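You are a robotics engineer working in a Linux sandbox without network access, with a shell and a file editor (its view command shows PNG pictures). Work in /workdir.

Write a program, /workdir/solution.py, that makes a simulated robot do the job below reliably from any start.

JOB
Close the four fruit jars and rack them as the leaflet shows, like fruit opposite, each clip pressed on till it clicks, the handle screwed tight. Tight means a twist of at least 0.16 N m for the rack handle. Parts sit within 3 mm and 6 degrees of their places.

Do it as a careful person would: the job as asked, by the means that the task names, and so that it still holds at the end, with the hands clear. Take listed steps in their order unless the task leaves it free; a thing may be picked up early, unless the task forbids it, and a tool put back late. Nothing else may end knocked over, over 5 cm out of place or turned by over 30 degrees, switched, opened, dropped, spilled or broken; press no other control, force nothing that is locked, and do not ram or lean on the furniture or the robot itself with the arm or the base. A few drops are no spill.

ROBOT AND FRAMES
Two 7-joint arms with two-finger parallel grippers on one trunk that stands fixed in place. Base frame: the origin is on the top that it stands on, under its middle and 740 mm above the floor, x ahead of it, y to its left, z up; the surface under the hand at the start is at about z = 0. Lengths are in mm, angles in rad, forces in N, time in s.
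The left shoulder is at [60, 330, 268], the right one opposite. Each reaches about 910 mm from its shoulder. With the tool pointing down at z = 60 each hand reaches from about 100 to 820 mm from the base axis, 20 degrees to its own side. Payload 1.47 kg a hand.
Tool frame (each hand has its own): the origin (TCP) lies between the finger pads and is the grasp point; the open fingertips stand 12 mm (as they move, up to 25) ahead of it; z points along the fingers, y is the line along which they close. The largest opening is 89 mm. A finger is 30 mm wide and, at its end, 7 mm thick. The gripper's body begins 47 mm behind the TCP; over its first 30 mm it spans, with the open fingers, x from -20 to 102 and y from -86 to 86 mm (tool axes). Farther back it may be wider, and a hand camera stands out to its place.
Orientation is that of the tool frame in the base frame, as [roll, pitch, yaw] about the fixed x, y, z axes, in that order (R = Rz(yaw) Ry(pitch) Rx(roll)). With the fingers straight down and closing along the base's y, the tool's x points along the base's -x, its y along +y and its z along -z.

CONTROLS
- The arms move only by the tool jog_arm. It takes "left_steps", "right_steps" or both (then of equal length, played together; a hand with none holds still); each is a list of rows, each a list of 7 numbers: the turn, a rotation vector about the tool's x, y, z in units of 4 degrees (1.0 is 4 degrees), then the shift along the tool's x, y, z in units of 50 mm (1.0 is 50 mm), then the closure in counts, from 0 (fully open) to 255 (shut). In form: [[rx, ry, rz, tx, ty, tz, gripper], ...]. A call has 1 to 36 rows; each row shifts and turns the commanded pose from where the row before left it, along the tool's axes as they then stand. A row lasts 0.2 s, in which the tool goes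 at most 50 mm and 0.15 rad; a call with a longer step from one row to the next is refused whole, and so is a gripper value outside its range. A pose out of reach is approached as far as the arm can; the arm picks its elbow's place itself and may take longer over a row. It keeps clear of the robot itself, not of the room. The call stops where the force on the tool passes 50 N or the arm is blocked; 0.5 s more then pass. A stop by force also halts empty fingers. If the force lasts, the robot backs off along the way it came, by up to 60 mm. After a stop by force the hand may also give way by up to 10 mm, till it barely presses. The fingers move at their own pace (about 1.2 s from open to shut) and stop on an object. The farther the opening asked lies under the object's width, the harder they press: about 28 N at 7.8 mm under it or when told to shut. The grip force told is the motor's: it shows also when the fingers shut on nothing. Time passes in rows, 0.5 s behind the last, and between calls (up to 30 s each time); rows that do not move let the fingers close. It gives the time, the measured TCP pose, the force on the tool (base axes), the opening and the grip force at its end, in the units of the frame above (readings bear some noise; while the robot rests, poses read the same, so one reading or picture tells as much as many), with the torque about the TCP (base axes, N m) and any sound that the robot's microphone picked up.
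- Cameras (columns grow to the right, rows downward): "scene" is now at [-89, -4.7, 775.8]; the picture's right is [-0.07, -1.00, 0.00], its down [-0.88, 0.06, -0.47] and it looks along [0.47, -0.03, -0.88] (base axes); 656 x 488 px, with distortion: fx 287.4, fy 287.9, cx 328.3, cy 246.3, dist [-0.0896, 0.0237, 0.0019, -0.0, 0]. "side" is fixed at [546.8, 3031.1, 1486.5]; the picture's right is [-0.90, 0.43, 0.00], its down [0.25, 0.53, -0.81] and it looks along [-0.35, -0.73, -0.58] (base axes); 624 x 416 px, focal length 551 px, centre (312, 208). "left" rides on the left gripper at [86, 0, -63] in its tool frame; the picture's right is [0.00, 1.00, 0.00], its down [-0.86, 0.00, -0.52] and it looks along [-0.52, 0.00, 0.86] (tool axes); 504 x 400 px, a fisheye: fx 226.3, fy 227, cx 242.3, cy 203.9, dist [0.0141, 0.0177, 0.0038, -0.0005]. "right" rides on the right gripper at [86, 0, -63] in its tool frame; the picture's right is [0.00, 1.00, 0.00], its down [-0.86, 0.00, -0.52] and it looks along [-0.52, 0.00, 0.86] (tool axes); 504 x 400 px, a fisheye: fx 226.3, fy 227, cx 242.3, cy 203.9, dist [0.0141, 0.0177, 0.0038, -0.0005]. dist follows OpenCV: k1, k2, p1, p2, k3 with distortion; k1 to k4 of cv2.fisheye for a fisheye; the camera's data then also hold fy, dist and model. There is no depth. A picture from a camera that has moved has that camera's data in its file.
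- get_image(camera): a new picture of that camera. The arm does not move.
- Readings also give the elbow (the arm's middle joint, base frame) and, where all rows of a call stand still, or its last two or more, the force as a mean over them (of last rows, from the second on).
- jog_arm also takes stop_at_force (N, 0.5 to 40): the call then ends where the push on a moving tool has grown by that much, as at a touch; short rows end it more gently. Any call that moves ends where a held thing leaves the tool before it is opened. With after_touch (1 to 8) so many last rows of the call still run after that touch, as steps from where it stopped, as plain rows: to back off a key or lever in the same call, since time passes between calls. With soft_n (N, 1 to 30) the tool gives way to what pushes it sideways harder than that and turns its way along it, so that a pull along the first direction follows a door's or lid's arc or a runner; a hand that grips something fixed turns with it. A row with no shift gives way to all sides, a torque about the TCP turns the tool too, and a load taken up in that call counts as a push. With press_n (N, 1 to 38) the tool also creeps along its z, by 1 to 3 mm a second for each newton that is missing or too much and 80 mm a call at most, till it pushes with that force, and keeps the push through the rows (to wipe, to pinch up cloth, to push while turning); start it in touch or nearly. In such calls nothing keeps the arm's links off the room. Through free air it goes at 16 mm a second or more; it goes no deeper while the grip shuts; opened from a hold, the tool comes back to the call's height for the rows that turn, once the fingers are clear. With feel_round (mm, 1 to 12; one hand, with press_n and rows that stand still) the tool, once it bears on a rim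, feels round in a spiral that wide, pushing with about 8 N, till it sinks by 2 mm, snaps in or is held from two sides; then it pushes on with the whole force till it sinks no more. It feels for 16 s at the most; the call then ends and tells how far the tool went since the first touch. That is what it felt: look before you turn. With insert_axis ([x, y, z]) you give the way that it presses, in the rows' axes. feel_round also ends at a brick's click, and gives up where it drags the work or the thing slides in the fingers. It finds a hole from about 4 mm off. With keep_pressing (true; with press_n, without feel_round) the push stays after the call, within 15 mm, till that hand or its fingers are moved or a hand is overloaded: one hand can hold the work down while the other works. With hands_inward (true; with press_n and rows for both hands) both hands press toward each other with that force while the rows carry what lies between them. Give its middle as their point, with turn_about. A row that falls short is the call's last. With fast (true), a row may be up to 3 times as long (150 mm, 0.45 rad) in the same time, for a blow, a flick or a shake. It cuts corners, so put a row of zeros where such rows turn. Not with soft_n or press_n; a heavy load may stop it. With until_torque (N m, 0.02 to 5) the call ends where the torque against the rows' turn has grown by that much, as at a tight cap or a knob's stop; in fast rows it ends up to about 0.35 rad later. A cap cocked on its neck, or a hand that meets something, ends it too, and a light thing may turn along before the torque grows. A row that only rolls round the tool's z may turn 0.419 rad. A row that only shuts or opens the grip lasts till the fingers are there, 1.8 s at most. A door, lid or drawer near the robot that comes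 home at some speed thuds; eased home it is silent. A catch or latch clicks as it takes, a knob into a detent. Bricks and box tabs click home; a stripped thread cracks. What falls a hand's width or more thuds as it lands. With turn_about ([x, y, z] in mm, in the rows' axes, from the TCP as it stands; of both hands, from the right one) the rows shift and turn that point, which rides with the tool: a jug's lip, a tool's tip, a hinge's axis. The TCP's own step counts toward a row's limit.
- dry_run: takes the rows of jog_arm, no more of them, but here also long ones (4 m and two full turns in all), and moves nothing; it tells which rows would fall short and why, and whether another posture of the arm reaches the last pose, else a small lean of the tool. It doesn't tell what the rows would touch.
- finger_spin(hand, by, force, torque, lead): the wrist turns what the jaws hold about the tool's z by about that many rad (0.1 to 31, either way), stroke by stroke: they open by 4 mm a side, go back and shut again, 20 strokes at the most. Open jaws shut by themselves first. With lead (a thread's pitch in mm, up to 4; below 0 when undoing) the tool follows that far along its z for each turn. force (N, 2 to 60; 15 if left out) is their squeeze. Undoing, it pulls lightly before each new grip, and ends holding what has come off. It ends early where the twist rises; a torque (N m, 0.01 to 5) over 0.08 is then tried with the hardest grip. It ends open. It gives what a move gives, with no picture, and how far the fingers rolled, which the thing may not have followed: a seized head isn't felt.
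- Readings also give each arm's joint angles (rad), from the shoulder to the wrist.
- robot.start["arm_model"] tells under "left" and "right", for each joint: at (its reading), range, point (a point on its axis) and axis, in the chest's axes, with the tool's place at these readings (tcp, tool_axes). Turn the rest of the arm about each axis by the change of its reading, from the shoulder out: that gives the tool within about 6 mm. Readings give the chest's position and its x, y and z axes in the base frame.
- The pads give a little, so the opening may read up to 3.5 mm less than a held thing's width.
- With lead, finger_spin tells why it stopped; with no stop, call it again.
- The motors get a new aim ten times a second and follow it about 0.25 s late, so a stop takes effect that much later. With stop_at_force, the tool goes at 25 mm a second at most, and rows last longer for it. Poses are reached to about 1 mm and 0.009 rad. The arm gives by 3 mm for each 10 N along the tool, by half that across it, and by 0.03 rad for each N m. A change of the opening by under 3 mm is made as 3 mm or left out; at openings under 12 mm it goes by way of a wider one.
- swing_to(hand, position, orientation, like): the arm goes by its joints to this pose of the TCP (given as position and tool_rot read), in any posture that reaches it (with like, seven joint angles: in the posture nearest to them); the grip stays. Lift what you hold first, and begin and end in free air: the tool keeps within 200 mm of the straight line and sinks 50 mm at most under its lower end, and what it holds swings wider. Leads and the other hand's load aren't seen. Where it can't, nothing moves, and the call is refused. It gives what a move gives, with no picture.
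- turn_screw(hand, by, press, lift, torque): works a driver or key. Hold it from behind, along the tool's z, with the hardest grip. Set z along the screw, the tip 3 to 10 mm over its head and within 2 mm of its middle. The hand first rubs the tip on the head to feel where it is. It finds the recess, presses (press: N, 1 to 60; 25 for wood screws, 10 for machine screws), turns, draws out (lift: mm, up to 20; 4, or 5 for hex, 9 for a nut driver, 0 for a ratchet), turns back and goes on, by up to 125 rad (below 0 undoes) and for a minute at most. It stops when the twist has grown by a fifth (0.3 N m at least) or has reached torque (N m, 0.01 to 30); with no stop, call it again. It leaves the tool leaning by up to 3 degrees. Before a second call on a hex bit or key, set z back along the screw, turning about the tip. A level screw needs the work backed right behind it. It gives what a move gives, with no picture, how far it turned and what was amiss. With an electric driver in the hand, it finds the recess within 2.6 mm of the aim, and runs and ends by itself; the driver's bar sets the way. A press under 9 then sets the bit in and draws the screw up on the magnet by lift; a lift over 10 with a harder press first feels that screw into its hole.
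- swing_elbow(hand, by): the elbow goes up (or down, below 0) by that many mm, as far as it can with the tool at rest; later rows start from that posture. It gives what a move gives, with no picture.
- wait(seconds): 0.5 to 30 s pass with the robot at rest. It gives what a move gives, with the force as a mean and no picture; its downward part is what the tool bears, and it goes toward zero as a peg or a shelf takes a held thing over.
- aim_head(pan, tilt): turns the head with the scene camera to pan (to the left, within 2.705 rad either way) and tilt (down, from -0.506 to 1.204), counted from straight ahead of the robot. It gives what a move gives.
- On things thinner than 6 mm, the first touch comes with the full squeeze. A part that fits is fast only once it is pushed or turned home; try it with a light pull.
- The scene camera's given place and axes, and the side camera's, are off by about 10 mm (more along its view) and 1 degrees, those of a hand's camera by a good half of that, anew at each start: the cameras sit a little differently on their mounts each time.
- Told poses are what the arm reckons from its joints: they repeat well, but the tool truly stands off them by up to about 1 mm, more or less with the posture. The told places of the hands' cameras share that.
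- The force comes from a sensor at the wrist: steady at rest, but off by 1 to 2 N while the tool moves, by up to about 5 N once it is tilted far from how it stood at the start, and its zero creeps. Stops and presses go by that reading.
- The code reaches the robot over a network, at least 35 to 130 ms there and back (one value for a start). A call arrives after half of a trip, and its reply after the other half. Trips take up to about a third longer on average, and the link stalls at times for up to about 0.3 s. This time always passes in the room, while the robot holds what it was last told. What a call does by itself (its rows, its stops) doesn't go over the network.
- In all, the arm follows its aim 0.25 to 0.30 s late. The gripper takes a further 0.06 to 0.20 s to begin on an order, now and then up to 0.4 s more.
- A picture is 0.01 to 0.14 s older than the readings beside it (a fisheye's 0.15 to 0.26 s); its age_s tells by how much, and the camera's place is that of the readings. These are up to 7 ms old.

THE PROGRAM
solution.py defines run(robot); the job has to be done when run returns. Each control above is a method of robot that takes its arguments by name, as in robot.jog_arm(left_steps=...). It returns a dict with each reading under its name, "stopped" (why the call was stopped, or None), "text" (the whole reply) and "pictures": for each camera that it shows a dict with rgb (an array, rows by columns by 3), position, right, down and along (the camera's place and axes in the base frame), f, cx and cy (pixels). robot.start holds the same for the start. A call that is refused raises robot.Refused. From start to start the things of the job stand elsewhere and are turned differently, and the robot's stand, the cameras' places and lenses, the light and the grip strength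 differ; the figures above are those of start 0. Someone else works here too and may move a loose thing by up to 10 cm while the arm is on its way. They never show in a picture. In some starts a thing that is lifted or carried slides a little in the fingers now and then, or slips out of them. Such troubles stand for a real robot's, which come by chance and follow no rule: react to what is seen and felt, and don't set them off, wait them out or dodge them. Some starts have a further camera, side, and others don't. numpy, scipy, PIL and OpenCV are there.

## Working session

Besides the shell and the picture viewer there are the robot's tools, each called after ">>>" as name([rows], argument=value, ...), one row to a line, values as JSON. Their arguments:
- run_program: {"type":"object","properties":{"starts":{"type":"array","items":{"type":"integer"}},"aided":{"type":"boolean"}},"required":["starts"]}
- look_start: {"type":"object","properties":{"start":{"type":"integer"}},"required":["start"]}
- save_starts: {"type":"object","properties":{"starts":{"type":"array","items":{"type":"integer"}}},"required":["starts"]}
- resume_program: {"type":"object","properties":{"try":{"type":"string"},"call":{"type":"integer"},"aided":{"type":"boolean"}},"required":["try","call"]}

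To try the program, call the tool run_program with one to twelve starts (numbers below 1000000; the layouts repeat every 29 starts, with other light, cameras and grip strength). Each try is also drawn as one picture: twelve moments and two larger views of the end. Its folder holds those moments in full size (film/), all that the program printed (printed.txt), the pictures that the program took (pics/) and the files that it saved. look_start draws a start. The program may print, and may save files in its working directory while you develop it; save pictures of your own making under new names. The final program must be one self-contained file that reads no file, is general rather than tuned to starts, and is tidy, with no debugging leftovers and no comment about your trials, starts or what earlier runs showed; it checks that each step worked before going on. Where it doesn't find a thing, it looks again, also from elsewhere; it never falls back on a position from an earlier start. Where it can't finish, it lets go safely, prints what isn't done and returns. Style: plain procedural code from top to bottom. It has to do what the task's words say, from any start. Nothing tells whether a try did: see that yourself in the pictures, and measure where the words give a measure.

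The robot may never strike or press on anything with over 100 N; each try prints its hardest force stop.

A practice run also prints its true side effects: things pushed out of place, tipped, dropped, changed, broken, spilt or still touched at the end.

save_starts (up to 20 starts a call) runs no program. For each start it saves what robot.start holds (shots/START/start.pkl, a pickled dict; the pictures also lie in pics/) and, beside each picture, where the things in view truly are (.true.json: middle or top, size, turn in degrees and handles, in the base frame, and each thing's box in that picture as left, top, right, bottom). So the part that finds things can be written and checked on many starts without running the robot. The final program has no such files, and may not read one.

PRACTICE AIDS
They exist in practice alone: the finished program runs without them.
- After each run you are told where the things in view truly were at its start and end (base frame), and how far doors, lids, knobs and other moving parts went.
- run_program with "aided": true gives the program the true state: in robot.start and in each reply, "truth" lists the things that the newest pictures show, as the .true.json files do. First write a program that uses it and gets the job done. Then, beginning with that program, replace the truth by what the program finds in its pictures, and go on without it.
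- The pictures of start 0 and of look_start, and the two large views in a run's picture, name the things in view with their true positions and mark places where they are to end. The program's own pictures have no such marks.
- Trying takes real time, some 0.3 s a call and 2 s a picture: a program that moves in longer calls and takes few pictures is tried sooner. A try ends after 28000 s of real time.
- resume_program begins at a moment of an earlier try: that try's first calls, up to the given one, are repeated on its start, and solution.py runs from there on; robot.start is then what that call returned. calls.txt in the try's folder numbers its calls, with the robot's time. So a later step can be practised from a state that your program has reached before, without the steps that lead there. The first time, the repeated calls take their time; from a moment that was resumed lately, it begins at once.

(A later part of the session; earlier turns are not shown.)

```bash
cd /workdir && cat src/p0*.py 2>/dev/null; cat src/p1_motion.py
```

```text
"""Close four fruit jars and rack them: jars, rings, lids, clips, then the handle.

Lengths are in mm and forces in N. A pose is a pair (position, rotation matrix).
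"""
import cv2
import numpy as np
from scipy import ndimage
from scipy.optimize import least_squares
from scipy.spatial.transform import Rotation

HANDS = ("left", "right")
UP = np.array([0.0, 0.0, 1.0])
DOWN = np.diag([-1.0, 1.0, -1.0])
OPEN = 88.8
CAMERA_AT = np.array([86.0, 0.0, -63.0])
SIGHT_LINE = np.array([-0.342, 0.0, 0.9397])  # from the camera, clear of the fingers
LENS_EDGE = 0.47  # cosine of the widest angle at which a hand's camera is of use
MAST = np.array([(20 - 0.15 * z, 0, z, 55) for z in range(10, 850, 70)], float)
WALL_GAP = 18.0  # the wall stands at least this far off the bench's edge
STAND_DEPTH = 195.0  # from the leaflets' feet to the bench's back edge
LEAFLET_LEAN, LEAFLET_TOP = np.radians(20), 325.0
FIXED_POSTS = np.array([(60, 330, 66, 12), (60, 330, 52, 190), (60, -330, 66, 12), (60, -330, 52, 190),
                        (0, 0, 60, 200)], float)
CLUTTER_AREA, CELL = ((-60, 760), (-850, 750)), 6.0
HANDLE_LENGTH = 134.6  # from its foot to the middle of its bar
CLIP_LEG = 28.5  # from its feet to its top plate
HOVER = 85.0  # how far above its work a hand stops to look
WITHDRAW = 40.0  # how far open fingers draw back from a part, along their own line

SOCKETS = np.array([(44, 44, 8), (-44, 44, 8), (-44, -44, 8), (44, -44, 8)], float)
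HOLES = np.array([s + (x, y, 0) for s in SOCKETS for x, y in ((0, 0), (14, 0), (0, 14), (-14, 0), (0, -14))])
JARS = ("cherry", "plum")
LAYERS = (JARS * 2, ("ring",) * 4, ("lid",) * 4, ("clip",) * 4)  # what goes onto the four sockets, in this order
SEATS = {"cherry": 8, "plum": 8, "ring": 68.5, "lid": 71, "clip": 58}  # the height of a racked part's underside
RESTS = {**SEATS, "ring": 77, "clip": 59.4, "handle": 21.8}  # where that is when the part first bears on something
LEDGES = {"cherry": 11, "plum": 11, "lid": 6.3, "handle": 7.2}  # how much higher it rests beside its place
HEIGHTS = {"cherry": 69, "plum": 69, "ring": 3, "lid": 14, "clip": 42}
STUD_TOP = 28.6

state = {}  # the robot, its last reading, and per hand: model, aim, opening, load, camera
world = {}  # what has been seen: walls, obstacles, the rack and the parts


class Trouble(Exception):
    """A step did not work out; the caller may look again and retry."""


class Missing(Exception):
    """A part is not at its place or not in the fingers; it has to be looked for."""


def miss(kind, place, reason):
    state["missing"] = (kind, place)
    raise Missing(f"the {kind} {reason}")


# ---------------------------------------------------------------- geometry

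def turn(axis, degrees):
    return Rotation.from_rotvec(np.asarray(axis, float) * np.radians(degrees)).as_matrix()


def unit(v):
    return v / (np.linalg.norm(v, axis=-1, keepdims=True) + 1e-12)


def heading(degrees):
    return np.array([np.cos(np.radians(degrees)), np.sin(np.radians(degrees)), 0.0])


def bearing(v):
    return float(np.degrees(np.arctan2(v[1], v[0])))


def at_height(p, z):
    return np.array([p[0], p[1], z], float)


def apart(p, q):
    return float(np.hypot(p[0] - q[0], p[1] - q[1]))


def angle_between(r0, r1):
    return float(np.degrees(Rotation.from_matrix(r0.T @ r1).magnitude()))


def tip_reach(width):
    """How far the fingertips stand ahead of the TCP at this opening."""
    return float(np.interp(width, [0, 6, 16, 26, 37, 47, 58, 68, 78, 89],
                           [23.9, 24.3, 24.8, 24.6, 23.9, 23.0, 21.2, 18.8, 15.8, 11.8]))


# ---------------------------------------------------------------- kinematics

def load_arm(start, hand):
    model = start["arm_model"][hand]
    chest = np.array(start["chest position"])
    axes = unit(np.array(model["axis"]))
    cross = np.array([np.cross(np.eye(3), axis) for axis in axes])
    return {"at": np.array(model["at"]), "range": np.array(model["range"]), "axes": axes,
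            "points": np.array(model["point"]) + chest, "cross": cross, "cross2": cross @ cross,
            "tcp": np.array(model["tcp"]) + chest, "side": float(np.sign(axes[0, 2])),
            "tool": Rotation.from_matrix(np.array(model["tool_axes"]).T).as_matrix()}


def forward(hand, q):
    """Tool positions, tool rotations, joint points and joint axes for rows of joint angles."""
    arm = state[hand]["arm"]
    change = (np.atleast_2d(q) - arm["at"])[:, :, None, None]
    n = len(change)
    rot, shift = np.tile(np.eye(3), (n, 1, 1)), np.zeros((n, 3))
    points, axes = np.empty((n, 7, 3)), np.empty((n, 7, 3))
    for j in range(7):
        points[:, j] = rot @ arm["points"][j] + shift
        axes[:, j] = rot @ arm["axes"][j]
        rot = rot @ (np.eye(3) + np.sin(change[:, j]) * arm["cross"][j]
                     + (1 - np.cos(change[:, j])) * arm["cross2"][j])
        shift = points[:, j] - rot @ arm["points"][j]
    return rot @ arm["tcp"] + shift, rot @ arm["tool"], points, axes


def inverse(hand, p, r, q, steps=25):
    """Joint angles for the poses (p, r) from the guesses q; the third joint keeps its guess."""
    q = np.array(np.atleast_2d(q), float)
    for _ in range(steps):
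        now_p, now_r, points, axes = forward(hand, q)
        twist = Rotation.from_matrix(r @ now_r.transpose(0, 2, 1)).as_rotvec()
        error = np.concatenate([(p - now_p) / 300, twist], 1)
        jac = np.concatenate([np.cross(axes, now_p[:, None] - points) / 300, axes], 2)
        jac[:, 2] = 0
        gram = jac.transpose(0, 2, 1) @ jac + 3e-4 * np.eye(6)
        step = (jac @ np.linalg.solve(gram, error[..., None]))[..., 0]
        q += step * np.minimum(1, 0.5 / (np.abs(step).max(1, keepdims=True) + 1e-9))
    q[:, ::2] = (q[:, ::2] + np.pi) % (2 * np.pi) - np.pi
    return q, (np.abs(error).max(1) < 2e-3) & (limit_margin(hand, q) > 0.1)


def limit_margin(hand, q):
    limits = state[hand]["arm"]["range"]
    return np.minimum(q - limits[:, 0], limits[:, 1] - q).min(-1)


def postures(hand, p, r):
    """Elbow-up postures for the poses (p, r): their joint angles and the pose each belongs to."""
    arm = state[hand]["arm"]
    wrist = p - 250 * r[:, :, 2] - arm["points"][0]
    facing = arm["side"] * np.arctan2(wrist[:, 1], wrist[:, 0])
    styles = [(0.0, 0.0)] + [(s * swivel, s * roll) for s in (1, -1)
                             for swivel, roll in ((0, 1.6), (0.5, 0), (1.0, 0), (0.8, -2.8), (1.3, -2.6))]
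    guesses = np.array([[a - 0.8 * swivel, -0.2, swivel, 2.0, roll, 1.0 if abs(roll) < 2 else -0.8, 0.0]
                        for a in facing for swivel, roll in styles])
    index = np.repeat(np.arange(len(p)), len(styles))
    _, now_r, _, axes = forward(hand, guesses)
    twist = Rotation.from_matrix(r[index] @ now_r.transpose(0, 2, 1)).as_rotvec()
    guesses[:, 6] = (twist * axes[:, 6]).sum(1)
    q, good = inverse(hand, p[index], r[index], guesses)
    good &= (q[:, 3] > 0.55) & (np.abs(q[:, 0]) < 2.5)
    return q[good], index[good]


def awkwardness(hand, q):
    """A cost that is small for plain postures away from the joints' ends and full stretch."""
    return (0.5 * np.abs(q[:, 2]) + 0.3 * np.abs(q[:, 4]) + 4 * np.maximum(0, 0.45 - limit_margin(hand, q))
            + 2 * np.maximum(0, 1.0 - q[:, 3]) + np.maximum(0, 0.3 - q[:, 5]))


# ---------------------------------------------------------------- clearance

def hand_balls(width):
    """The gripper and its camera as balls (x, y, z, radius) in the tool frame."""
    tip, y = tip_reach(width), width / 2
    balls = [(0, 0, -150, 42), (0, 0, -112, 40), (86, 0, -72, 22), (48, 0, -92, 16), (0, 0, -67, 21)]
    for s in (-1, 1):
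        balls += [(x, s * (y + 3.5), tip - back, 4) for x in (-11, 0, 11) for back in (4, 13)]
        balls += [(x, s * (y + 6), tip - 28, 7) for x in (-8, 8)]
        balls += [(0, s * (y + 10), tip - 46, 15), (0, s * (44 + y / 2), -62, 20), (0, s * 30, -80, 26)]
    return np.array(balls, float)


def place_balls(balls, p, r):
    centres = p[:, None] + np.einsum("nij,kj->nki", r, balls[:, :3])
    return centres, balls[:, 3]


def arm_balls(hand, q):
    """The arm's links as balls, from the shoulder to the wrist, and the tool poses."""
    p, r, points, axes = forward(hand, q)
    side = state[hand]["arm"]["side"]
    shoulder, elbow, wrist, flange = points[:, 1], points[:, 3], points[:, 5], points[:, 6]
    upper, fore, z = axes[:, 2] * side, axes[:, 4] * side, r[:, :, 2]
    a2, a4, a6 = axes[:, 1] * side, axes[:, 3] * side, axes[:, 5] * side
    root = wrist - 342.5 * fore
    balls = [(shoulder, 56), (shoulder + 85 * a2, 56), (shoulder + 85 * a2 + 80 * upper, 56),
             (shoulder + 25 * a2 + 135 * upper, 56), (shoulder + 190 * upper, 50),
             (shoulder + 250 * upper, 54), (elbow, 56), (elbow - 85 * a4, 56),
             (root + 70 * fore - 75 * a4, 56), (root + 120 * fore - 10 * a4, 54), (root + 180 * fore, 46),
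             (root + 235 * fore, 44), (root + 285 * fore - 60 * a6, 34), (wrist - 60 * a6, 42), (wrist, 48),
             (flange - 125 * z, 40), (flange - 90 * z, 47), (flange - 45 * z, 44)]
    return np.stack([c for c, _ in balls], 1), np.array([size for _, size in balls], float), p, r


def gap_to_room(centres, radii, skip=()):
    """Per row, the least gap from the balls to the walls, the leaflets, the clutter and the parts."""
    parts = [part for part in world["parts"] if not any(part is skipped for skipped in skip)]
    cells = (centres - (CLUTTER_AREA[0][0], CLUTTER_AREA[1][0], 0)) / CELL
    gap = ndimage.map_coordinates(world["clutter"], cells.transpose(2, 0, 1), order=1, mode="nearest")
    for planes in world["solids"] + [planes for part in parts for planes in solids_of(part)]:
        gap = np.minimum(gap, (centres @ planes[:, :3].T - planes[:, 3]).max(-1))
    for posts in [FIXED_POSTS[:2], FIXED_POSTS[2:4], FIXED_POSTS[4:]] + [np.array(posts_of(part)) for part in parts]:
        extent = np.ptp(posts[:, :2], axis=0).max() + posts[:, 2].max()
        near = ((np.abs(centres[..., :2] - posts[0, :2]).max(-1) < extent + radii + 40)
                & (centres[..., 2] < posts[:, 3].max() + radii + 40))
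        points = centres[near][:, None]
        side = np.hypot(points[..., 0] - posts[:, 0], points[..., 1] - posts[:, 1]) - posts[:, 2]
        above = points[..., 2] - posts[:, 3]
        outside = np.hypot(np.maximum(side, 0), np.maximum(above, 0))
        gap[near] = np.minimum(gap[near], (outside + np.minimum(np.maximum(side, above), 0)).min(1))
    return np.minimum((gap - radii).min(1), 40)


def gap_between(centres, radii, others, other_radii):
    distance = np.linalg.norm(centres[:, :, None] - others[..., None, :, :], axis=-1)
    return (distance - radii[:, None] - other_radii).min((1, 2))


def hand_gap(p, r, width, skip=()):
    """The gripper's gap to the room and the bench; only the fingers may come down to the bench."""
    centres, radii = place_balls(hand_balls(width), p, r)
    floor = (centres[:, :, 2] - radii)[:, radii > 10].min(1)
    return np.minimum(gap_to_room(centres, radii, skip), floor)


def arm_gap(hand, q):
    """The gap of the arm's links to the room, and of arm and gripper to the rest of the robot."""
    centres, radii, p, r = arm_balls(hand, q)
    gap = np.minimum(gap_to_room(centres[:, 2:], radii[2:]), (centres[:, 4:, 2] - radii[4:]).min(1)) - 8
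    balls = hand_balls(60)
    grip, grip_radii = place_balls(balls[balls[:, 3] > 10], p, r)
    whole, whole_radii = np.concatenate([centres[:, 2:], grip], 1), np.r_[radii[2:], grip_radii]
    gap = np.minimum(gap, gap_between(whole[:, 10:], whole_radii[10:], centres[:, :5], radii[:5]) - 8)
    gap = np.minimum(gap, gap_between(grip, grip_radii, centres[:, 5:12], radii[5:12]))
    links, link_radii, other_p, other_r = arm_balls(other(hand), state[other(hand)]["rest"])
    fingers, finger_radii = place_balls(balls[balls[:, 3] > 10], other_p, other_r)
    rest = np.concatenate([links[0], fingers[0], MAST[2:, :3]])
    return np.minimum(gap, gap_between(whole, whole_radii, rest, np.r_[link_radii, finger_radii, MAST[2:, 3]]) - 25)


def travel_gaps(hand, q):
    """Per posture, the gaps of gripper and load to the room and the bench, the arm's gap, and one for tipping."""
    p, r, _, _ = forward(hand, q)
    load = state[hand]["load"]
    balls = hand_balls(reading(hand, "grip_width"))
    balls = np.concatenate([balls[balls[:, 3] > 5], [[0, 0, 12, 16]]] + ([load["balls"]] if load else []))
    centres, radii = place_balls(balls, p, r)
    upright = r[:, 2] @ load["rot"][:, 2] if load and load["level"] else np.ones(len(q))
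    return np.c_[gap_to_room(centres, radii), (centres[:, :, 2] - radii).min(1) - 50, arm_gap(hand, q),
                 (upright - np.cos(np.radians(11))) * 3000]


# ---------------------------------------------------------------- moving

def command(name, **arguments):
    try:
        reply = getattr(state["robot"], name)(**arguments)
    except state["robot"].Refused as refusal:
        raise Trouble(f"{name} was refused: {refusal}") from None
    if "left_position" in reply:
        state["reading"] = reply
    if reply.get("heard"):
        state["heard"] = True
    if "left the tool" in (reply.get("stopped") or "") and state[state["working"]]["load"]:
        lose_load(state["working"])
    return reply


def lose_load(hand):
    load, (p, r) = state[hand]["load"], pose(hand)
    state[hand]["load"] = None
    miss(load["kind"], p + r @ load["at"], "has slipped out of the fingers")


def reading(hand, name):
    return state["reading"][f"{hand}_{name}"]


def joints(hand):
    return np.array(reading(hand, "joint angles"))


def pose(hand):
    return np.array(reading(hand, "position")), Rotation.from_euler("xyz", reading(hand, "tool_rot")).as_matrix()


def counts(width):
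    return float(np.clip(255 * (1 - width / OPEN), 0, 255))


def grip(hand, width):
    """Drive the fingers to this opening (0: the hardest grip) and return the opening they reach."""
    state[hand]["opening"] = width
    reply = command("jog_arm", **{f"{hand}_steps": [[0, 0, 0, 0, 0, 0, counts(width)]]})
    if reply["stopped"]:
        state[hand]["aim"] = pose(hand)
    return reading(hand, "grip_width")


def glide(hand, p, r=None, step=25.0, **options):
    """Move the tool on a straight line; returns the reply, whose "stopped" tells of a touch."""
    p0, r0 = state[hand]["aim"]
    r = r0 if r is None else r
    twist = Rotation.from_matrix(r0.T @ r).as_rotvec()
    n = int(np.clip(np.ceil(max(np.linalg.norm(p - p0) / step, np.linalg.norm(twist) / 0.1)), 1, 36))
    rows = [[*(np.degrees(twist / n) / 4).tolist(),
             *((p - p0) @ r0 @ Rotation.from_rotvec(twist * i / n).as_matrix() / n / 50).tolist(),
             counts(state[hand]["opening"])] for i in range(n)]
    reply = command("jog_arm", **{f"{hand}_steps": rows}, **options)
    short = "out of reach" in reply["text"]
    state[hand]["aim"] = pose(hand) if reply["stopped"] or short else (np.array(p, float), r)
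    if short and np.linalg.norm(pose(hand)[0] - p) > 3 and not reply["stopped"]:
        raise Trouble("the arm falls short")
    return reply


def settle(hand, p, r, point=0 * UP):
    """Go with care to a nearby pose, exact at a point of the tool; tells whether the way there was free."""
    if glide(hand, p, r, step=8.0, stop_at_force=8)["stopped"]:
        return False
    for _ in range(2):
        error = p - pose(hand)[0] + (r - pose(hand)[1]) @ point
        if np.linalg.norm(error) > 0.4:
            glide(hand, state[hand]["aim"][0] + error)
    return True


def shift(hand, way, **options):
    return glide(hand, state[hand]["aim"][0] + way, **options)


def feel(hand, way, force):
    """Move slowly, stopping at a touch of about that force; tells whether there was one."""
    return bool(shift(hand, way, step=2.0, stop_at_force=force)["stopped"])


def line_of(q0, q1):
    return np.linspace(q0, q1, int(np.abs(q1 - q0).max() / 0.07) + 3)


def free_legs(hand, legs, floors):
    """Which straight legs in joint space keep their distance; near tight ends less is asked."""
    lines = [line_of(a, b) for a, b in legs]
    q = np.concatenate(lines)
    wanted = 22.0
    for end, gaps in floors:
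        wanted = np.minimum(wanted, gaps - 2 + 25 * np.abs(q - end)[:, :6].max(1, keepdims=True))
    bad = (travel_gaps(hand, q) < wanted).any(1)
    return np.array([not part.any() for part in np.split(bad, np.cumsum([len(line) for line in lines])[:-1])])


def find_route(hand, goal):
    """Postures that lead to the goal: straight, else by way of one or two raised postures."""
    start = joints(hand)
    floors = list(zip((start, goal), travel_gaps(hand, np.array([start, goal]))))
    if free_legs(hand, [(start, goal)], floors)[0]:
        return [goal]
    random = np.random.default_rng(0)
    for spread in (0.15, 0.4, 0.8):
        share = random.uniform(0, 1, (60, 7))
        share[:30] = share[:30, :1].round()
        via = start + share * (goal - start)
        p, r, _, _ = forward(hand, via)
        p += random.normal(0, 150 * spread, p.shape) + UP * random.uniform(20, 200, (60, 1))
        load = state[hand]["load"]
        if load and load["level"]:
            r = np.array([turn(UP, bearing(x)) @ load["rot"].T for x in r @ load["rot"][:, 0]])
        via[:, 2] += random.normal(0, spread, 60)
        via, good = inverse(hand, p, r, via, 15)
        via = via[good & (travel_gaps(hand, via).min(1) > 25)]
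        if not len(via):
            continue
        firsts = via[free_legs(hand, [(start, v) for v in via], floors)]
        lasts = via[free_legs(hand, [(v, goal) for v in via], floors)]
        length = lambda a, b: np.abs(a - start).sum() + np.abs(b - a).sum() + np.abs(goal - b).sum()
        pairs = sorted(((a, b) for a in firsts for b in lasts), key=lambda pair: length(*pair))[:60]
        if pairs:
            for (a, b), free in zip(pairs, free_legs(hand, pairs, floors)):
                if free:
                    return [a, goal] if np.allclose(a, b) else [a, b, goal]
    raise Trouble("no clear way for the arm")


def travel(hand, goal, p, r):
    """Swing the arm through free air into the posture goal, which holds the tool at (p, r)."""
    stops = [joints(hand)]
    for q in find_route(hand, goal):
        reach = np.abs(q - stops[-1]) / [0.9, 0.7, 0.9, 0.9, 1.5, 1.2, 2.6]
        stops += list(np.linspace(stops[-1], q, int(reach.max()) + 2)[1:])
    places, turns, _, _ = forward(hand, np.array(stops))
    places[-1], turns[-1] = p, r
    for q, place, rot in list(zip(stops, places, turns))[1:]:
        reply = command("swing_to", hand=hand, position=place.tolist(), like=q.tolist(),
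                        orientation=Rotation.from_matrix(rot).as_euler("xyz").tolist())
        state[hand]["aim"] = pose(hand) if reply["stopped"] else (place, rot)
        if reply["stopped"]:
            raise Trouble(reply["stopped"])


def rank_poses(hand, options, skip=(), least=1.0, most=40):
    """Sort out the options that the arm can take up; the best come first.

    An option holds the working pose "p", "r", the way "back" from it to where the hand hovers,
    the fingers' "opening" and a "cost". Those returned also hold the hovering posture "q", and
    a cost raised by tight gaps and awkward postures.
    """
    if not options:
        return []
    p, r, back, opening = (np.array([o[key] for o in options]) for key in ("p", "r", "back", "opening"))
    away, gap = -WITHDRAW * r[:, :, 2], np.zeros(len(options))
    for width in set(opening):
        same = opening == width
        gap[same] = np.min([hand_gap((p + way)[same], r[same], width, skip)
                            for way in (0 * back, 0.15 * back, 0.5 * back, back, away)], 0)
    cost = np.array([o["cost"] for o in options]) + 12 / (np.maximum(gap, 0) + 2)
    order = [i for i in np.argsort(cost) if gap[i] >= least]
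    ranked = []
    for first in range(0, min(len(order), 6 * most), most):
        chosen = np.array(order[first:first + most])
        low, index = postures(hand, p[chosen], r[chosen])
        if not len(low):
            continue
        index = chosen[index]
        high, good = inverse(hand, p[index] + back[index], r[index], low, 12)
        drawn, clear = inverse(hand, p[index] + away[index], r[index], low, 8)
        room = np.min([arm_gap(hand, q) for q in (low, high, drawn)], 0)
        total = (cost[index] + np.maximum(awkwardness(hand, low), awkwardness(hand, high))
                 + 10 / (np.maximum(room, 0) + 5) + 0.06 * np.abs(high - joints(hand)).sum(1))
        good &= clear & (room > 0) & (np.abs(high - low).max(1) < 1.0)
        ranked += [{**options[index[k]], "q": high[k], "cost": total[k], "number": index[k], "skip": skip}
                   for k in np.flatnonzero(good)]
        if len({o["number"] for o in ranked}) >= 6:
            break
    return sorted(ranked, key=lambda o: o["cost"])


def hover_at(hand, ranked, what):
    """Travel to the hovering pose of the first option that works, and return that option."""
    reason = "out of reach"
    for option in ranked[:6]:
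        try:
            travel(hand, option["q"], option["p"] + option["back"], option["r"])
            return option
        except Trouble as trouble:
            reason = str(trouble)
    raise Trouble(f"can't get to {what}: {reason}")
```

```bash
cd /workdir && cat src/p2_camera.py src/p3_room.py
```

```text
# ---------------------------------------------------------------- cameras

def camera_pose(view, offset=None):
    """Where the camera of a view truly was, given how it sits on its mount."""
    offset = state[view["hand"]]["mount"] if offset is None else offset
    return view["place"] + view["axes"] @ offset[:3], view["axes"] @ Rotation.from_rotvec(offset[3:]).as_matrix()


def project(view, points, offset=None):
    """The pixels at which a fisheye view shows these points."""
    eye, axes = camera_pose(view, offset)
    local = (points - eye) @ axes
    across = np.hypot(local[..., 0], local[..., 1]) + 1e-9
    angle = np.arctan2(across, local[..., 2])
    radius = angle * np.polyval([*view["dist"][::-1], 1], np.minimum(angle, 1.4) ** 2)
    return local[..., :2] * (radius / across)[..., None] * view["focal"] + view["centre"]


def pixel_rays(view):
    """For each pixel of a view, the direction it looks in, in the camera's axes."""
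    rows, columns = view["rgb"].shape[:2]
    flat = (np.dstack(np.meshgrid(np.arange(columns), np.arange(rows))) - view["centre"]) / view["focal"]
    radius = np.linalg.norm(flat, axis=-1) + 1e-9
    angle = radius
    for _ in range(6):
        angle = radius / np.polyval([*view["dist"][::-1], 1], angle ** 2)
    return np.dstack([flat * (np.sin(angle) / radius)[..., None], np.cos(angle)]).astype(np.float32)


def covered(view, centres, radii):
    """The pixels of a view that these balls cover."""
    eye, axes = camera_pose(view)
    local = (centres - eye) @ axes
    distance = np.linalg.norm(local, axis=1)
    outside = distance > radii + 5
    limit = np.sqrt(1 - (radii[outside] / distance[outside]) ** 2).astype(np.float32)
    rays = state[view["hand"]]["rays"][::2, ::2]
    mask = (rays @ unit(local[outside]).T.astype(np.float32) > limit).any(-1)
    return cv2.resize(mask.astype(np.uint8), view["rgb"].shape[1::-1], interpolation=cv2.INTER_NEAREST) > 0


def make_view(hand, picture):
    """A hand camera's picture as brightness and two hues, blank where the robot itself is in it."""
    axes = Rotation.from_matrix(np.array([picture[key] for key in ("right", "down", "along")]).T).as_matrix()
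    p, r = pose(hand)
    view = {"hand": hand, "rgb": picture["rgb"], "place": p + r @ CAMERA_AT, "axes": axes, "pose": (p, r),
            "focal": np.array([picture["f"], picture["fy"]]), "centre": np.array([picture["cx"], picture["cy"]]),
            "dist": np.array(picture["dist"])}
    if "rays" not in state[hand]:
        state[hand]["rays"] = pixel_rays(view)
    red, green, blue = np.log(picture["rgb"].astype(np.float32) + 6).transpose(2, 0, 1)
    view["colour"] = np.dstack([(red + green + blue) / 3, red - green, green - blue])
    hidden = covered(view, *robot_balls(hand)) | (state[hand]["rays"][..., 2] < LENS_EDGE)
    view["colour"][hidden] = np.nan
    if "wood" not in state[hand]:
        state[hand]["wood"] = wood_colour(view)
    view["colour"] -= state[hand]["wood"]
    fringe = cv2.dilate(hidden.astype(np.uint8), np.ones((25, 25))) > 0
    black = cv2.morphologyEx((view["colour"][..., 0] < -1.0).astype(np.uint8), cv2.MORPH_OPEN, np.ones((3, 3)))
    black &= (np.abs(cv2.blur(red - blue, (5, 5))) < 0.3) & fringe
    if not state[hand]["mount"].any():
        view["colour"][cv2.dilate(black, np.ones((5, 5))) > 0] = np.nan
    return view


def robot_balls(looking):
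    """Both arms, their bases and the mast as balls that cover them in the looking hand's view."""
    parts = [MAST, [(60, y, z, 68) for y in (-330, 330) for z in (10, 70, 130, 190)]]
    for hand in HANDS:
        links, radii, p, r = arm_balls(hand, joints(hand))
        balls = hand_balls(reading(hand, "grip_width"))
        if hand == looking:
            p, r = (part[None] for part in pose(hand))
            balls = finger_cover(reading(hand, "grip_width"))
        else:
            balls[:, 3] += 12
        parts += [np.c_[links[0], radii + 6][:12 if hand == looking else None],
                  np.c_[place_balls(balls, p, r)[0][0], balls[:, 3]]]
    balls = np.concatenate(parts)
    return balls[:, :3], balls[:, 3]


def finger_cover(width):
    """Balls in the tool frame that hide the hand's own fingers and body from its camera."""
    tip, y = tip_reach(width), width / 2
    balls = [(0, side, -70, 36) for side in (-40, -20, 0, 20, 40)]
    for s in (-1, 1):
        balls += [(x, s * (y + 4 + back / 12), tip - back, 5.5 + back / 12)
                  for x in (-12, -6, 0, 6, 12) for back in range(3, 40, 5)]
        balls += [(x, s * (y + 12), tip - 48, 15) for x in (-8, 8)]
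        balls += [(x, s * (y * (1 - k / 6) + 12 + 14 * k), tip - 48 - 9 * k, 15) for x in (-8, 8) for k in (1, 2, 3)]
    return np.array(balls, float)


def wood_colour(view):
    """The commonest colour of the bench in front of the robot, which other colours are told against."""
    colours = sample(view, bench_grid((50, 550), (-480, 400), 5)).reshape(-1, 3)
    colours = colours[np.isfinite(colours[:, 0])]
    middle = np.median(colours[colours[:, 2] > np.median(colours[:, 2]) - 0.05], 0)
    for _ in range(5):
        middle = np.median(colours[np.abs(colours - middle)[:, 1:].max(1) < 0.1], 0)
    return middle


def take_view(hand):
    return make_view(hand, command("get_image", camera=hand)["pictures"][hand])


def sample(view, points, image=None):
    """What a view (or an image made from it) shows at these points; NaN where it shows nothing."""
    image = view["colour"] if image is None else image
    pixels = project(view, points).reshape(-1, 2).astype(np.float32)
    padded = np.resize(pixels, (len(pixels) // 1000 + 1, 1000, 2))
    values = cv2.remap(image, padded, None, cv2.INTER_LINEAR, borderValue=(np.nan,) * 4)
    return values.reshape(-1, *image.shape[2:])[:len(pixels)].reshape(points.shape[:-1] + image.shape[2:])


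def bench_grid(xs, ys, step, z=0.0):
    x, y = np.meshgrid(np.arange(*xs, step), np.arange(*ys, step), indexing="ij")
    return np.dstack([x, y, np.full(x.shape, float(z))])


def ramp(values, zero, one):
    return np.clip((values - zero) / (one - zero), 0, 1)


def mean_seen(values, axis=-1, least=0.4):
    """The mean of what is not NaN; it fades where less than that share was seen."""
    seen = np.isfinite(values)
    return np.where(seen, values, 0).sum(axis) / np.maximum(seen.sum(axis), least * values.shape[axis])


def best_fit(score, start, reach, step, rounds=3):
    """The parameters near start that score highest, and their score: a wide grid, then finer ones."""
    best, reach, step = np.array(start, float), np.array(reach, float), np.array(step, float)
    for _ in range(rounds + 1):
        ranges = [np.arange(-(a // b), a // b + 1) * b for a, b in zip(reach, step)]
        tries = best + np.stack(np.meshgrid(*ranges, indexing="ij"), -1).reshape(-1, len(best))
        scores = np.concatenate([score(part) for part in np.array_split(tries, len(tries) // 1500 + 1)])
        best = tries[scores.argmax()]
        reach, step = np.where(reach > 0, step * 0.81, 0), step * 0.4
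    return best, float(scores.max())


def laid_out(points, poses):
    """A thing's points (x, y, z) for each of the poses (x, y, yaw in degrees)."""
    cos, sin = (f(np.radians(poses[:, 2:3])) for f in (np.cos, np.sin))
    x = poses[:, :1] + cos * points[:, 0] - sin * points[:, 1]
    y = poses[:, 1:2] + sin * points[:, 0] + cos * points[:, 1]
    return np.stack([x, y, np.broadcast_to(points[:, 2], x.shape)], -1)


def circle(radius, z, count=48):
    angles = np.arange(count) * 2 * np.pi / count
    return np.c_[radius * np.cos(angles), radius * np.sin(angles), np.full(count, float(z))]


# ---------------------------------------------------------------- the room

def find_edge(views, outward, offsets, stretch):
    """The straight line where the wood ends, going outward: its normal, its offset and its clearness."""
    offsets, found = np.arange(*offsets, 3.0), []
    for angle in np.arange(-6, 6.1, 1.0):
        normal = heading(outward + angle)
        points = offsets[:, None, None] * normal + np.arange(*stretch, 8.0)[:, None] * np.cross(UP, normal)
        steps = []
        for view in views:
            colour = sample(view, points)
            wood = colour[..., 2] + 0.2 * np.minimum(colour[..., 0], 0.1)
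            steps.append(np.clip(wood[:-4] - wood[4:], -0.1, 0.2) * (colour[:-4, :, 2] > -0.15))
        steps = np.concatenate(steps, 1)
        score = ndimage.gaussian_filter1d(np.nansum(steps, 1) / (np.isfinite(steps).sum(1) + 25), 1)
        found.append((normal, offsets[score.argmax() + 2], score.max()))
    return max(found, key=lambda edge: edge[2])


def find_leaflets(views, normal, foot, start):
    """The stretches along the line of their feet, from start on, that the leaflets take up."""
    along = np.arange(start, 1000, 5.0)
    points = (foot + np.arange(6, 16, 3))[:, None, None] * normal + along[:, None] * np.cross(UP, normal)
    paper = np.concatenate([sample(view, points)[..., 2] for view in views])
    paper = np.where(np.isfinite(paper).any(0), mean_seen(np.where(np.isnan(paper), np.nan, paper < -0.17), 0, 1e-3), 1)
    labels, count = ndimage.label(ndimage.binary_closing(paper > 0.5, np.ones(8)))
    spans = [along[labels == k + 1] for k in range(count)]
    return [(span[0] - 3, span[-1] + 3) for span in spans if len(span) > 36]


def map_room(views):
    """Put the walls and the leaflets, which lean back on their stands, into the world."""
    side, edge, clear = find_edge(views, -90, (400, 950), (0, 700))
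    if clear < 0.04:
        side, edge = heading(-90), 60 - min(pose("right")[0][1], -400)
    ahead, foot, clear = find_edge(views, 0, (420, 680), (-edge + 200, 500))
    world["solids"] = [np.array([[*-side, -edge - WALL_GAP]]), np.array([[*-ahead, -foot - STAND_DEPTH]])]
    world["bench"] = {"side": side, "edge": edge, "ahead": ahead, "foot": foot, "leaflets": []}
    left = np.cross(UP, ahead)
    face = UP * np.sin(LEAFLET_LEAN) - ahead * np.cos(LEAFLET_LEAN)
    for low, high in find_leaflets(views, ahead, foot, -edge) if clear > 0.04 else []:
        world["bench"]["leaflets"].append((low, high))
        world["solids"].append(np.array([[*face, face @ ahead * (foot - 2)], [*left, high], [*-left, -low],
                                         [*UP, LEAFLET_TOP]]))


def on_bench(points, margin=0.0):
    """Whether these points lie over the open part of the bench, by that margin."""
    bench = world["bench"]
    depth, along = points @ bench["ahead"], points @ np.cross(UP, bench["ahead"])
    inside = (points @ bench["side"] < bench["edge"] - margin) & (depth < bench["foot"] + STAND_DEPTH - margin)
    inside &= points[..., 0] > -60 + margin
    for low, high in bench["leaflets"]:
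        inside &= (depth < bench["foot"] - margin) | (along < low - margin) | (along > high + margin)
    return inside


def blank_leaflets(view):
    """Blank out the leaflets in a view, for their drawings look like the parts."""
    eye, axes = camera_pose(view)
    rays = state[view["hand"]]["rays"][::2, ::2] @ axes.T.astype(np.float32)
    back = world["solids"][1] * -1
    for planes in world["solids"][2:]:
        planes = np.concatenate([planes, back, [(*-UP, 0)]])
        speed = rays @ planes[:, :3].T
        when = (planes[:, 3] - planes[:, :3] @ eye) / (speed + 1e-9)
        inside = np.where(speed < 0, when, 0).max(-1) < np.where(speed > 0, when, 1e9).min(-1)
        view["colour"][np.kron(inside, np.ones((2, 2), bool))[:view["rgb"].shape[0], :view["rgb"].shape[1]]] = np.nan
    return view


def mosaic(views, image_of, grid):
    """The mean of a feature over the views, at the points of a grid."""
    return mean_seen(np.array([sample(view, grid, image_of(view)) for view in views]), 0, 1e-3)


def peaks(score, grid, least, spacing):
    """The grid points at which the score peaks, with their scores, highest first."""
    size = int(spacing / (grid[1, 0, 0] - grid[0, 0, 0])) * 2 + 1
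    found = np.argwhere((score == ndimage.maximum_filter(score, size)) & (score > least))
    return sorted(((grid[i, j], float(score[i, j])) for i, j in found), key=lambda peak: -peak[1])


def disc_mean(image, step, inner, outer):
    """For each cell of an image, the mean over a ring with these radii about it."""
    reach = np.arange(-(outer // step), outer // step + 1) * step
    radius = np.hypot(*np.meshgrid(reach, reach))
    kernel = ((radius >= inner) & (radius <= outer)).astype(np.float32)
    return cv2.filter2D(image.astype(np.float32), -1, kernel / kernel.sum(), borderType=cv2.BORDER_CONSTANT)


# ---------------------------------------------------------------- the rack

def greyness(view):
    red, yellow = view["colour"][..., 1], view["colour"][..., 2]
    return np.minimum(ramp(yellow, -0.05, -0.25), np.minimum(ramp(red, 0.05, -0.05), ramp(red, -0.36, -0.28)))


def hole_darkness(view):
    light = view["colour"][..., 0]
    filled = np.nan_to_num(light, nan=-3)
    around = cv2.morphologyEx(cv2.GaussianBlur(filled, (0, 0), 1), cv2.MORPH_CLOSE, np.ones((15, 15)))
    return 1 - np.exp(np.minimum(light - around, 0))


def spot_rack(views):
    """Where the rack's grey plate roughly is, or None."""
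    grid = bench_grid((0, 750), (-850, 650), 5, 6)
    grey = mosaic(views, greyness, grid) * on_bench(grid)
    found = peaks(disc_mean(grey, 5, 0, 95) - disc_mean(grey, 5, 105, 125), grid, 0.3, 100)
    return found[0][0] if found else None


def hole_score(view, holes):
    """A function that tells how well these holes in the rack's sockets fit a view for rows of (x, y, yaw)."""
    dark = hole_darkness(view)
    rims = np.concatenate([holes + step for step in circle(6.5, 0, 4) @ turn(UP, 45)])
    return lambda poses: (mean_seen(sample(view, laid_out(holes, poses), dark))
                          - mean_seen(sample(view, laid_out(rims, poses), dark)))


def fit_holes(view, start, reach):
    """The empty rack's pose (x, y, yaw) in one view, and how well it fits."""
    return best_fit(hole_score(view, HOLES), start, reach, (2.5, 2.5, 2.5), 2)


def sockets():
    rack = world["rack"]
    return rack["at"] + SOCKETS @ turn(UP, rack["yaw"]).T


def hole_pixels(view, rack):
    """Which of the rack's holes a view shows clearly, and at which pixels."""
    dark, numbers, pixels = hole_darkness(view), [], []
    patch = bench_grid((-6, 6.1), (-6, 6.1), 0.5)
    patch = patch[np.linalg.norm(patch, axis=-1) <= 6]
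    for number, hole in enumerate(laid_out(HOLES, rack[None])[0]):
        for _ in range(3):
            values = sample(view, hole + patch, dark)
            weights = np.clip(values / (values.max() + 1e-6) - 0.35, 0, 0.35)
            if not (values.max() > 0.25 and 0.12 < (weights > 0.15).mean() < 0.55):
                break
            step = weights @ patch / weights.sum()
            hole = hole + step
        else:
            if np.linalg.norm(step) < 0.25:
                numbers.append(number)
                pixels.append(project(view, hole))
    return numbers, np.array(pixels).reshape(-1, 2)


def fit_mount(views, rack):
    """From several views of the empty rack: how the camera sits, the rack's pose, and the misfit."""
    hand, seen = views[0]["hand"], []
    for view in views:
        rough, score = fit_holes(view, rack, (20, 20, 8))
        if score > 0.1:
            seen.append((view, *hole_pixels(view, rough)))
    seen = [(view, numbers, pixels) for view, numbers, pixels in seen if len(numbers) >= 6]
    if len(seen) < 3:
        raise Trouble("the rack's holes don't show")

    def misfit(x):
        holes = laid_out(HOLES, x[None, 6:])[0]
        errors = [(project(view, holes[numbers], x[:6]) - pixels).ravel() for view, numbers, pixels in seen]
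        return np.concatenate(errors + [x[:6] / [20, 20, 20, 0.03, 0.03, 0.03]])

    result = least_squares(misfit, np.r_[state[hand]["mount"], rack], loss="cauchy", f_scale=0.5, x_scale="jac")
    return result.x[:6], result.x[6:], float(np.median(np.abs(result.fun)))
```

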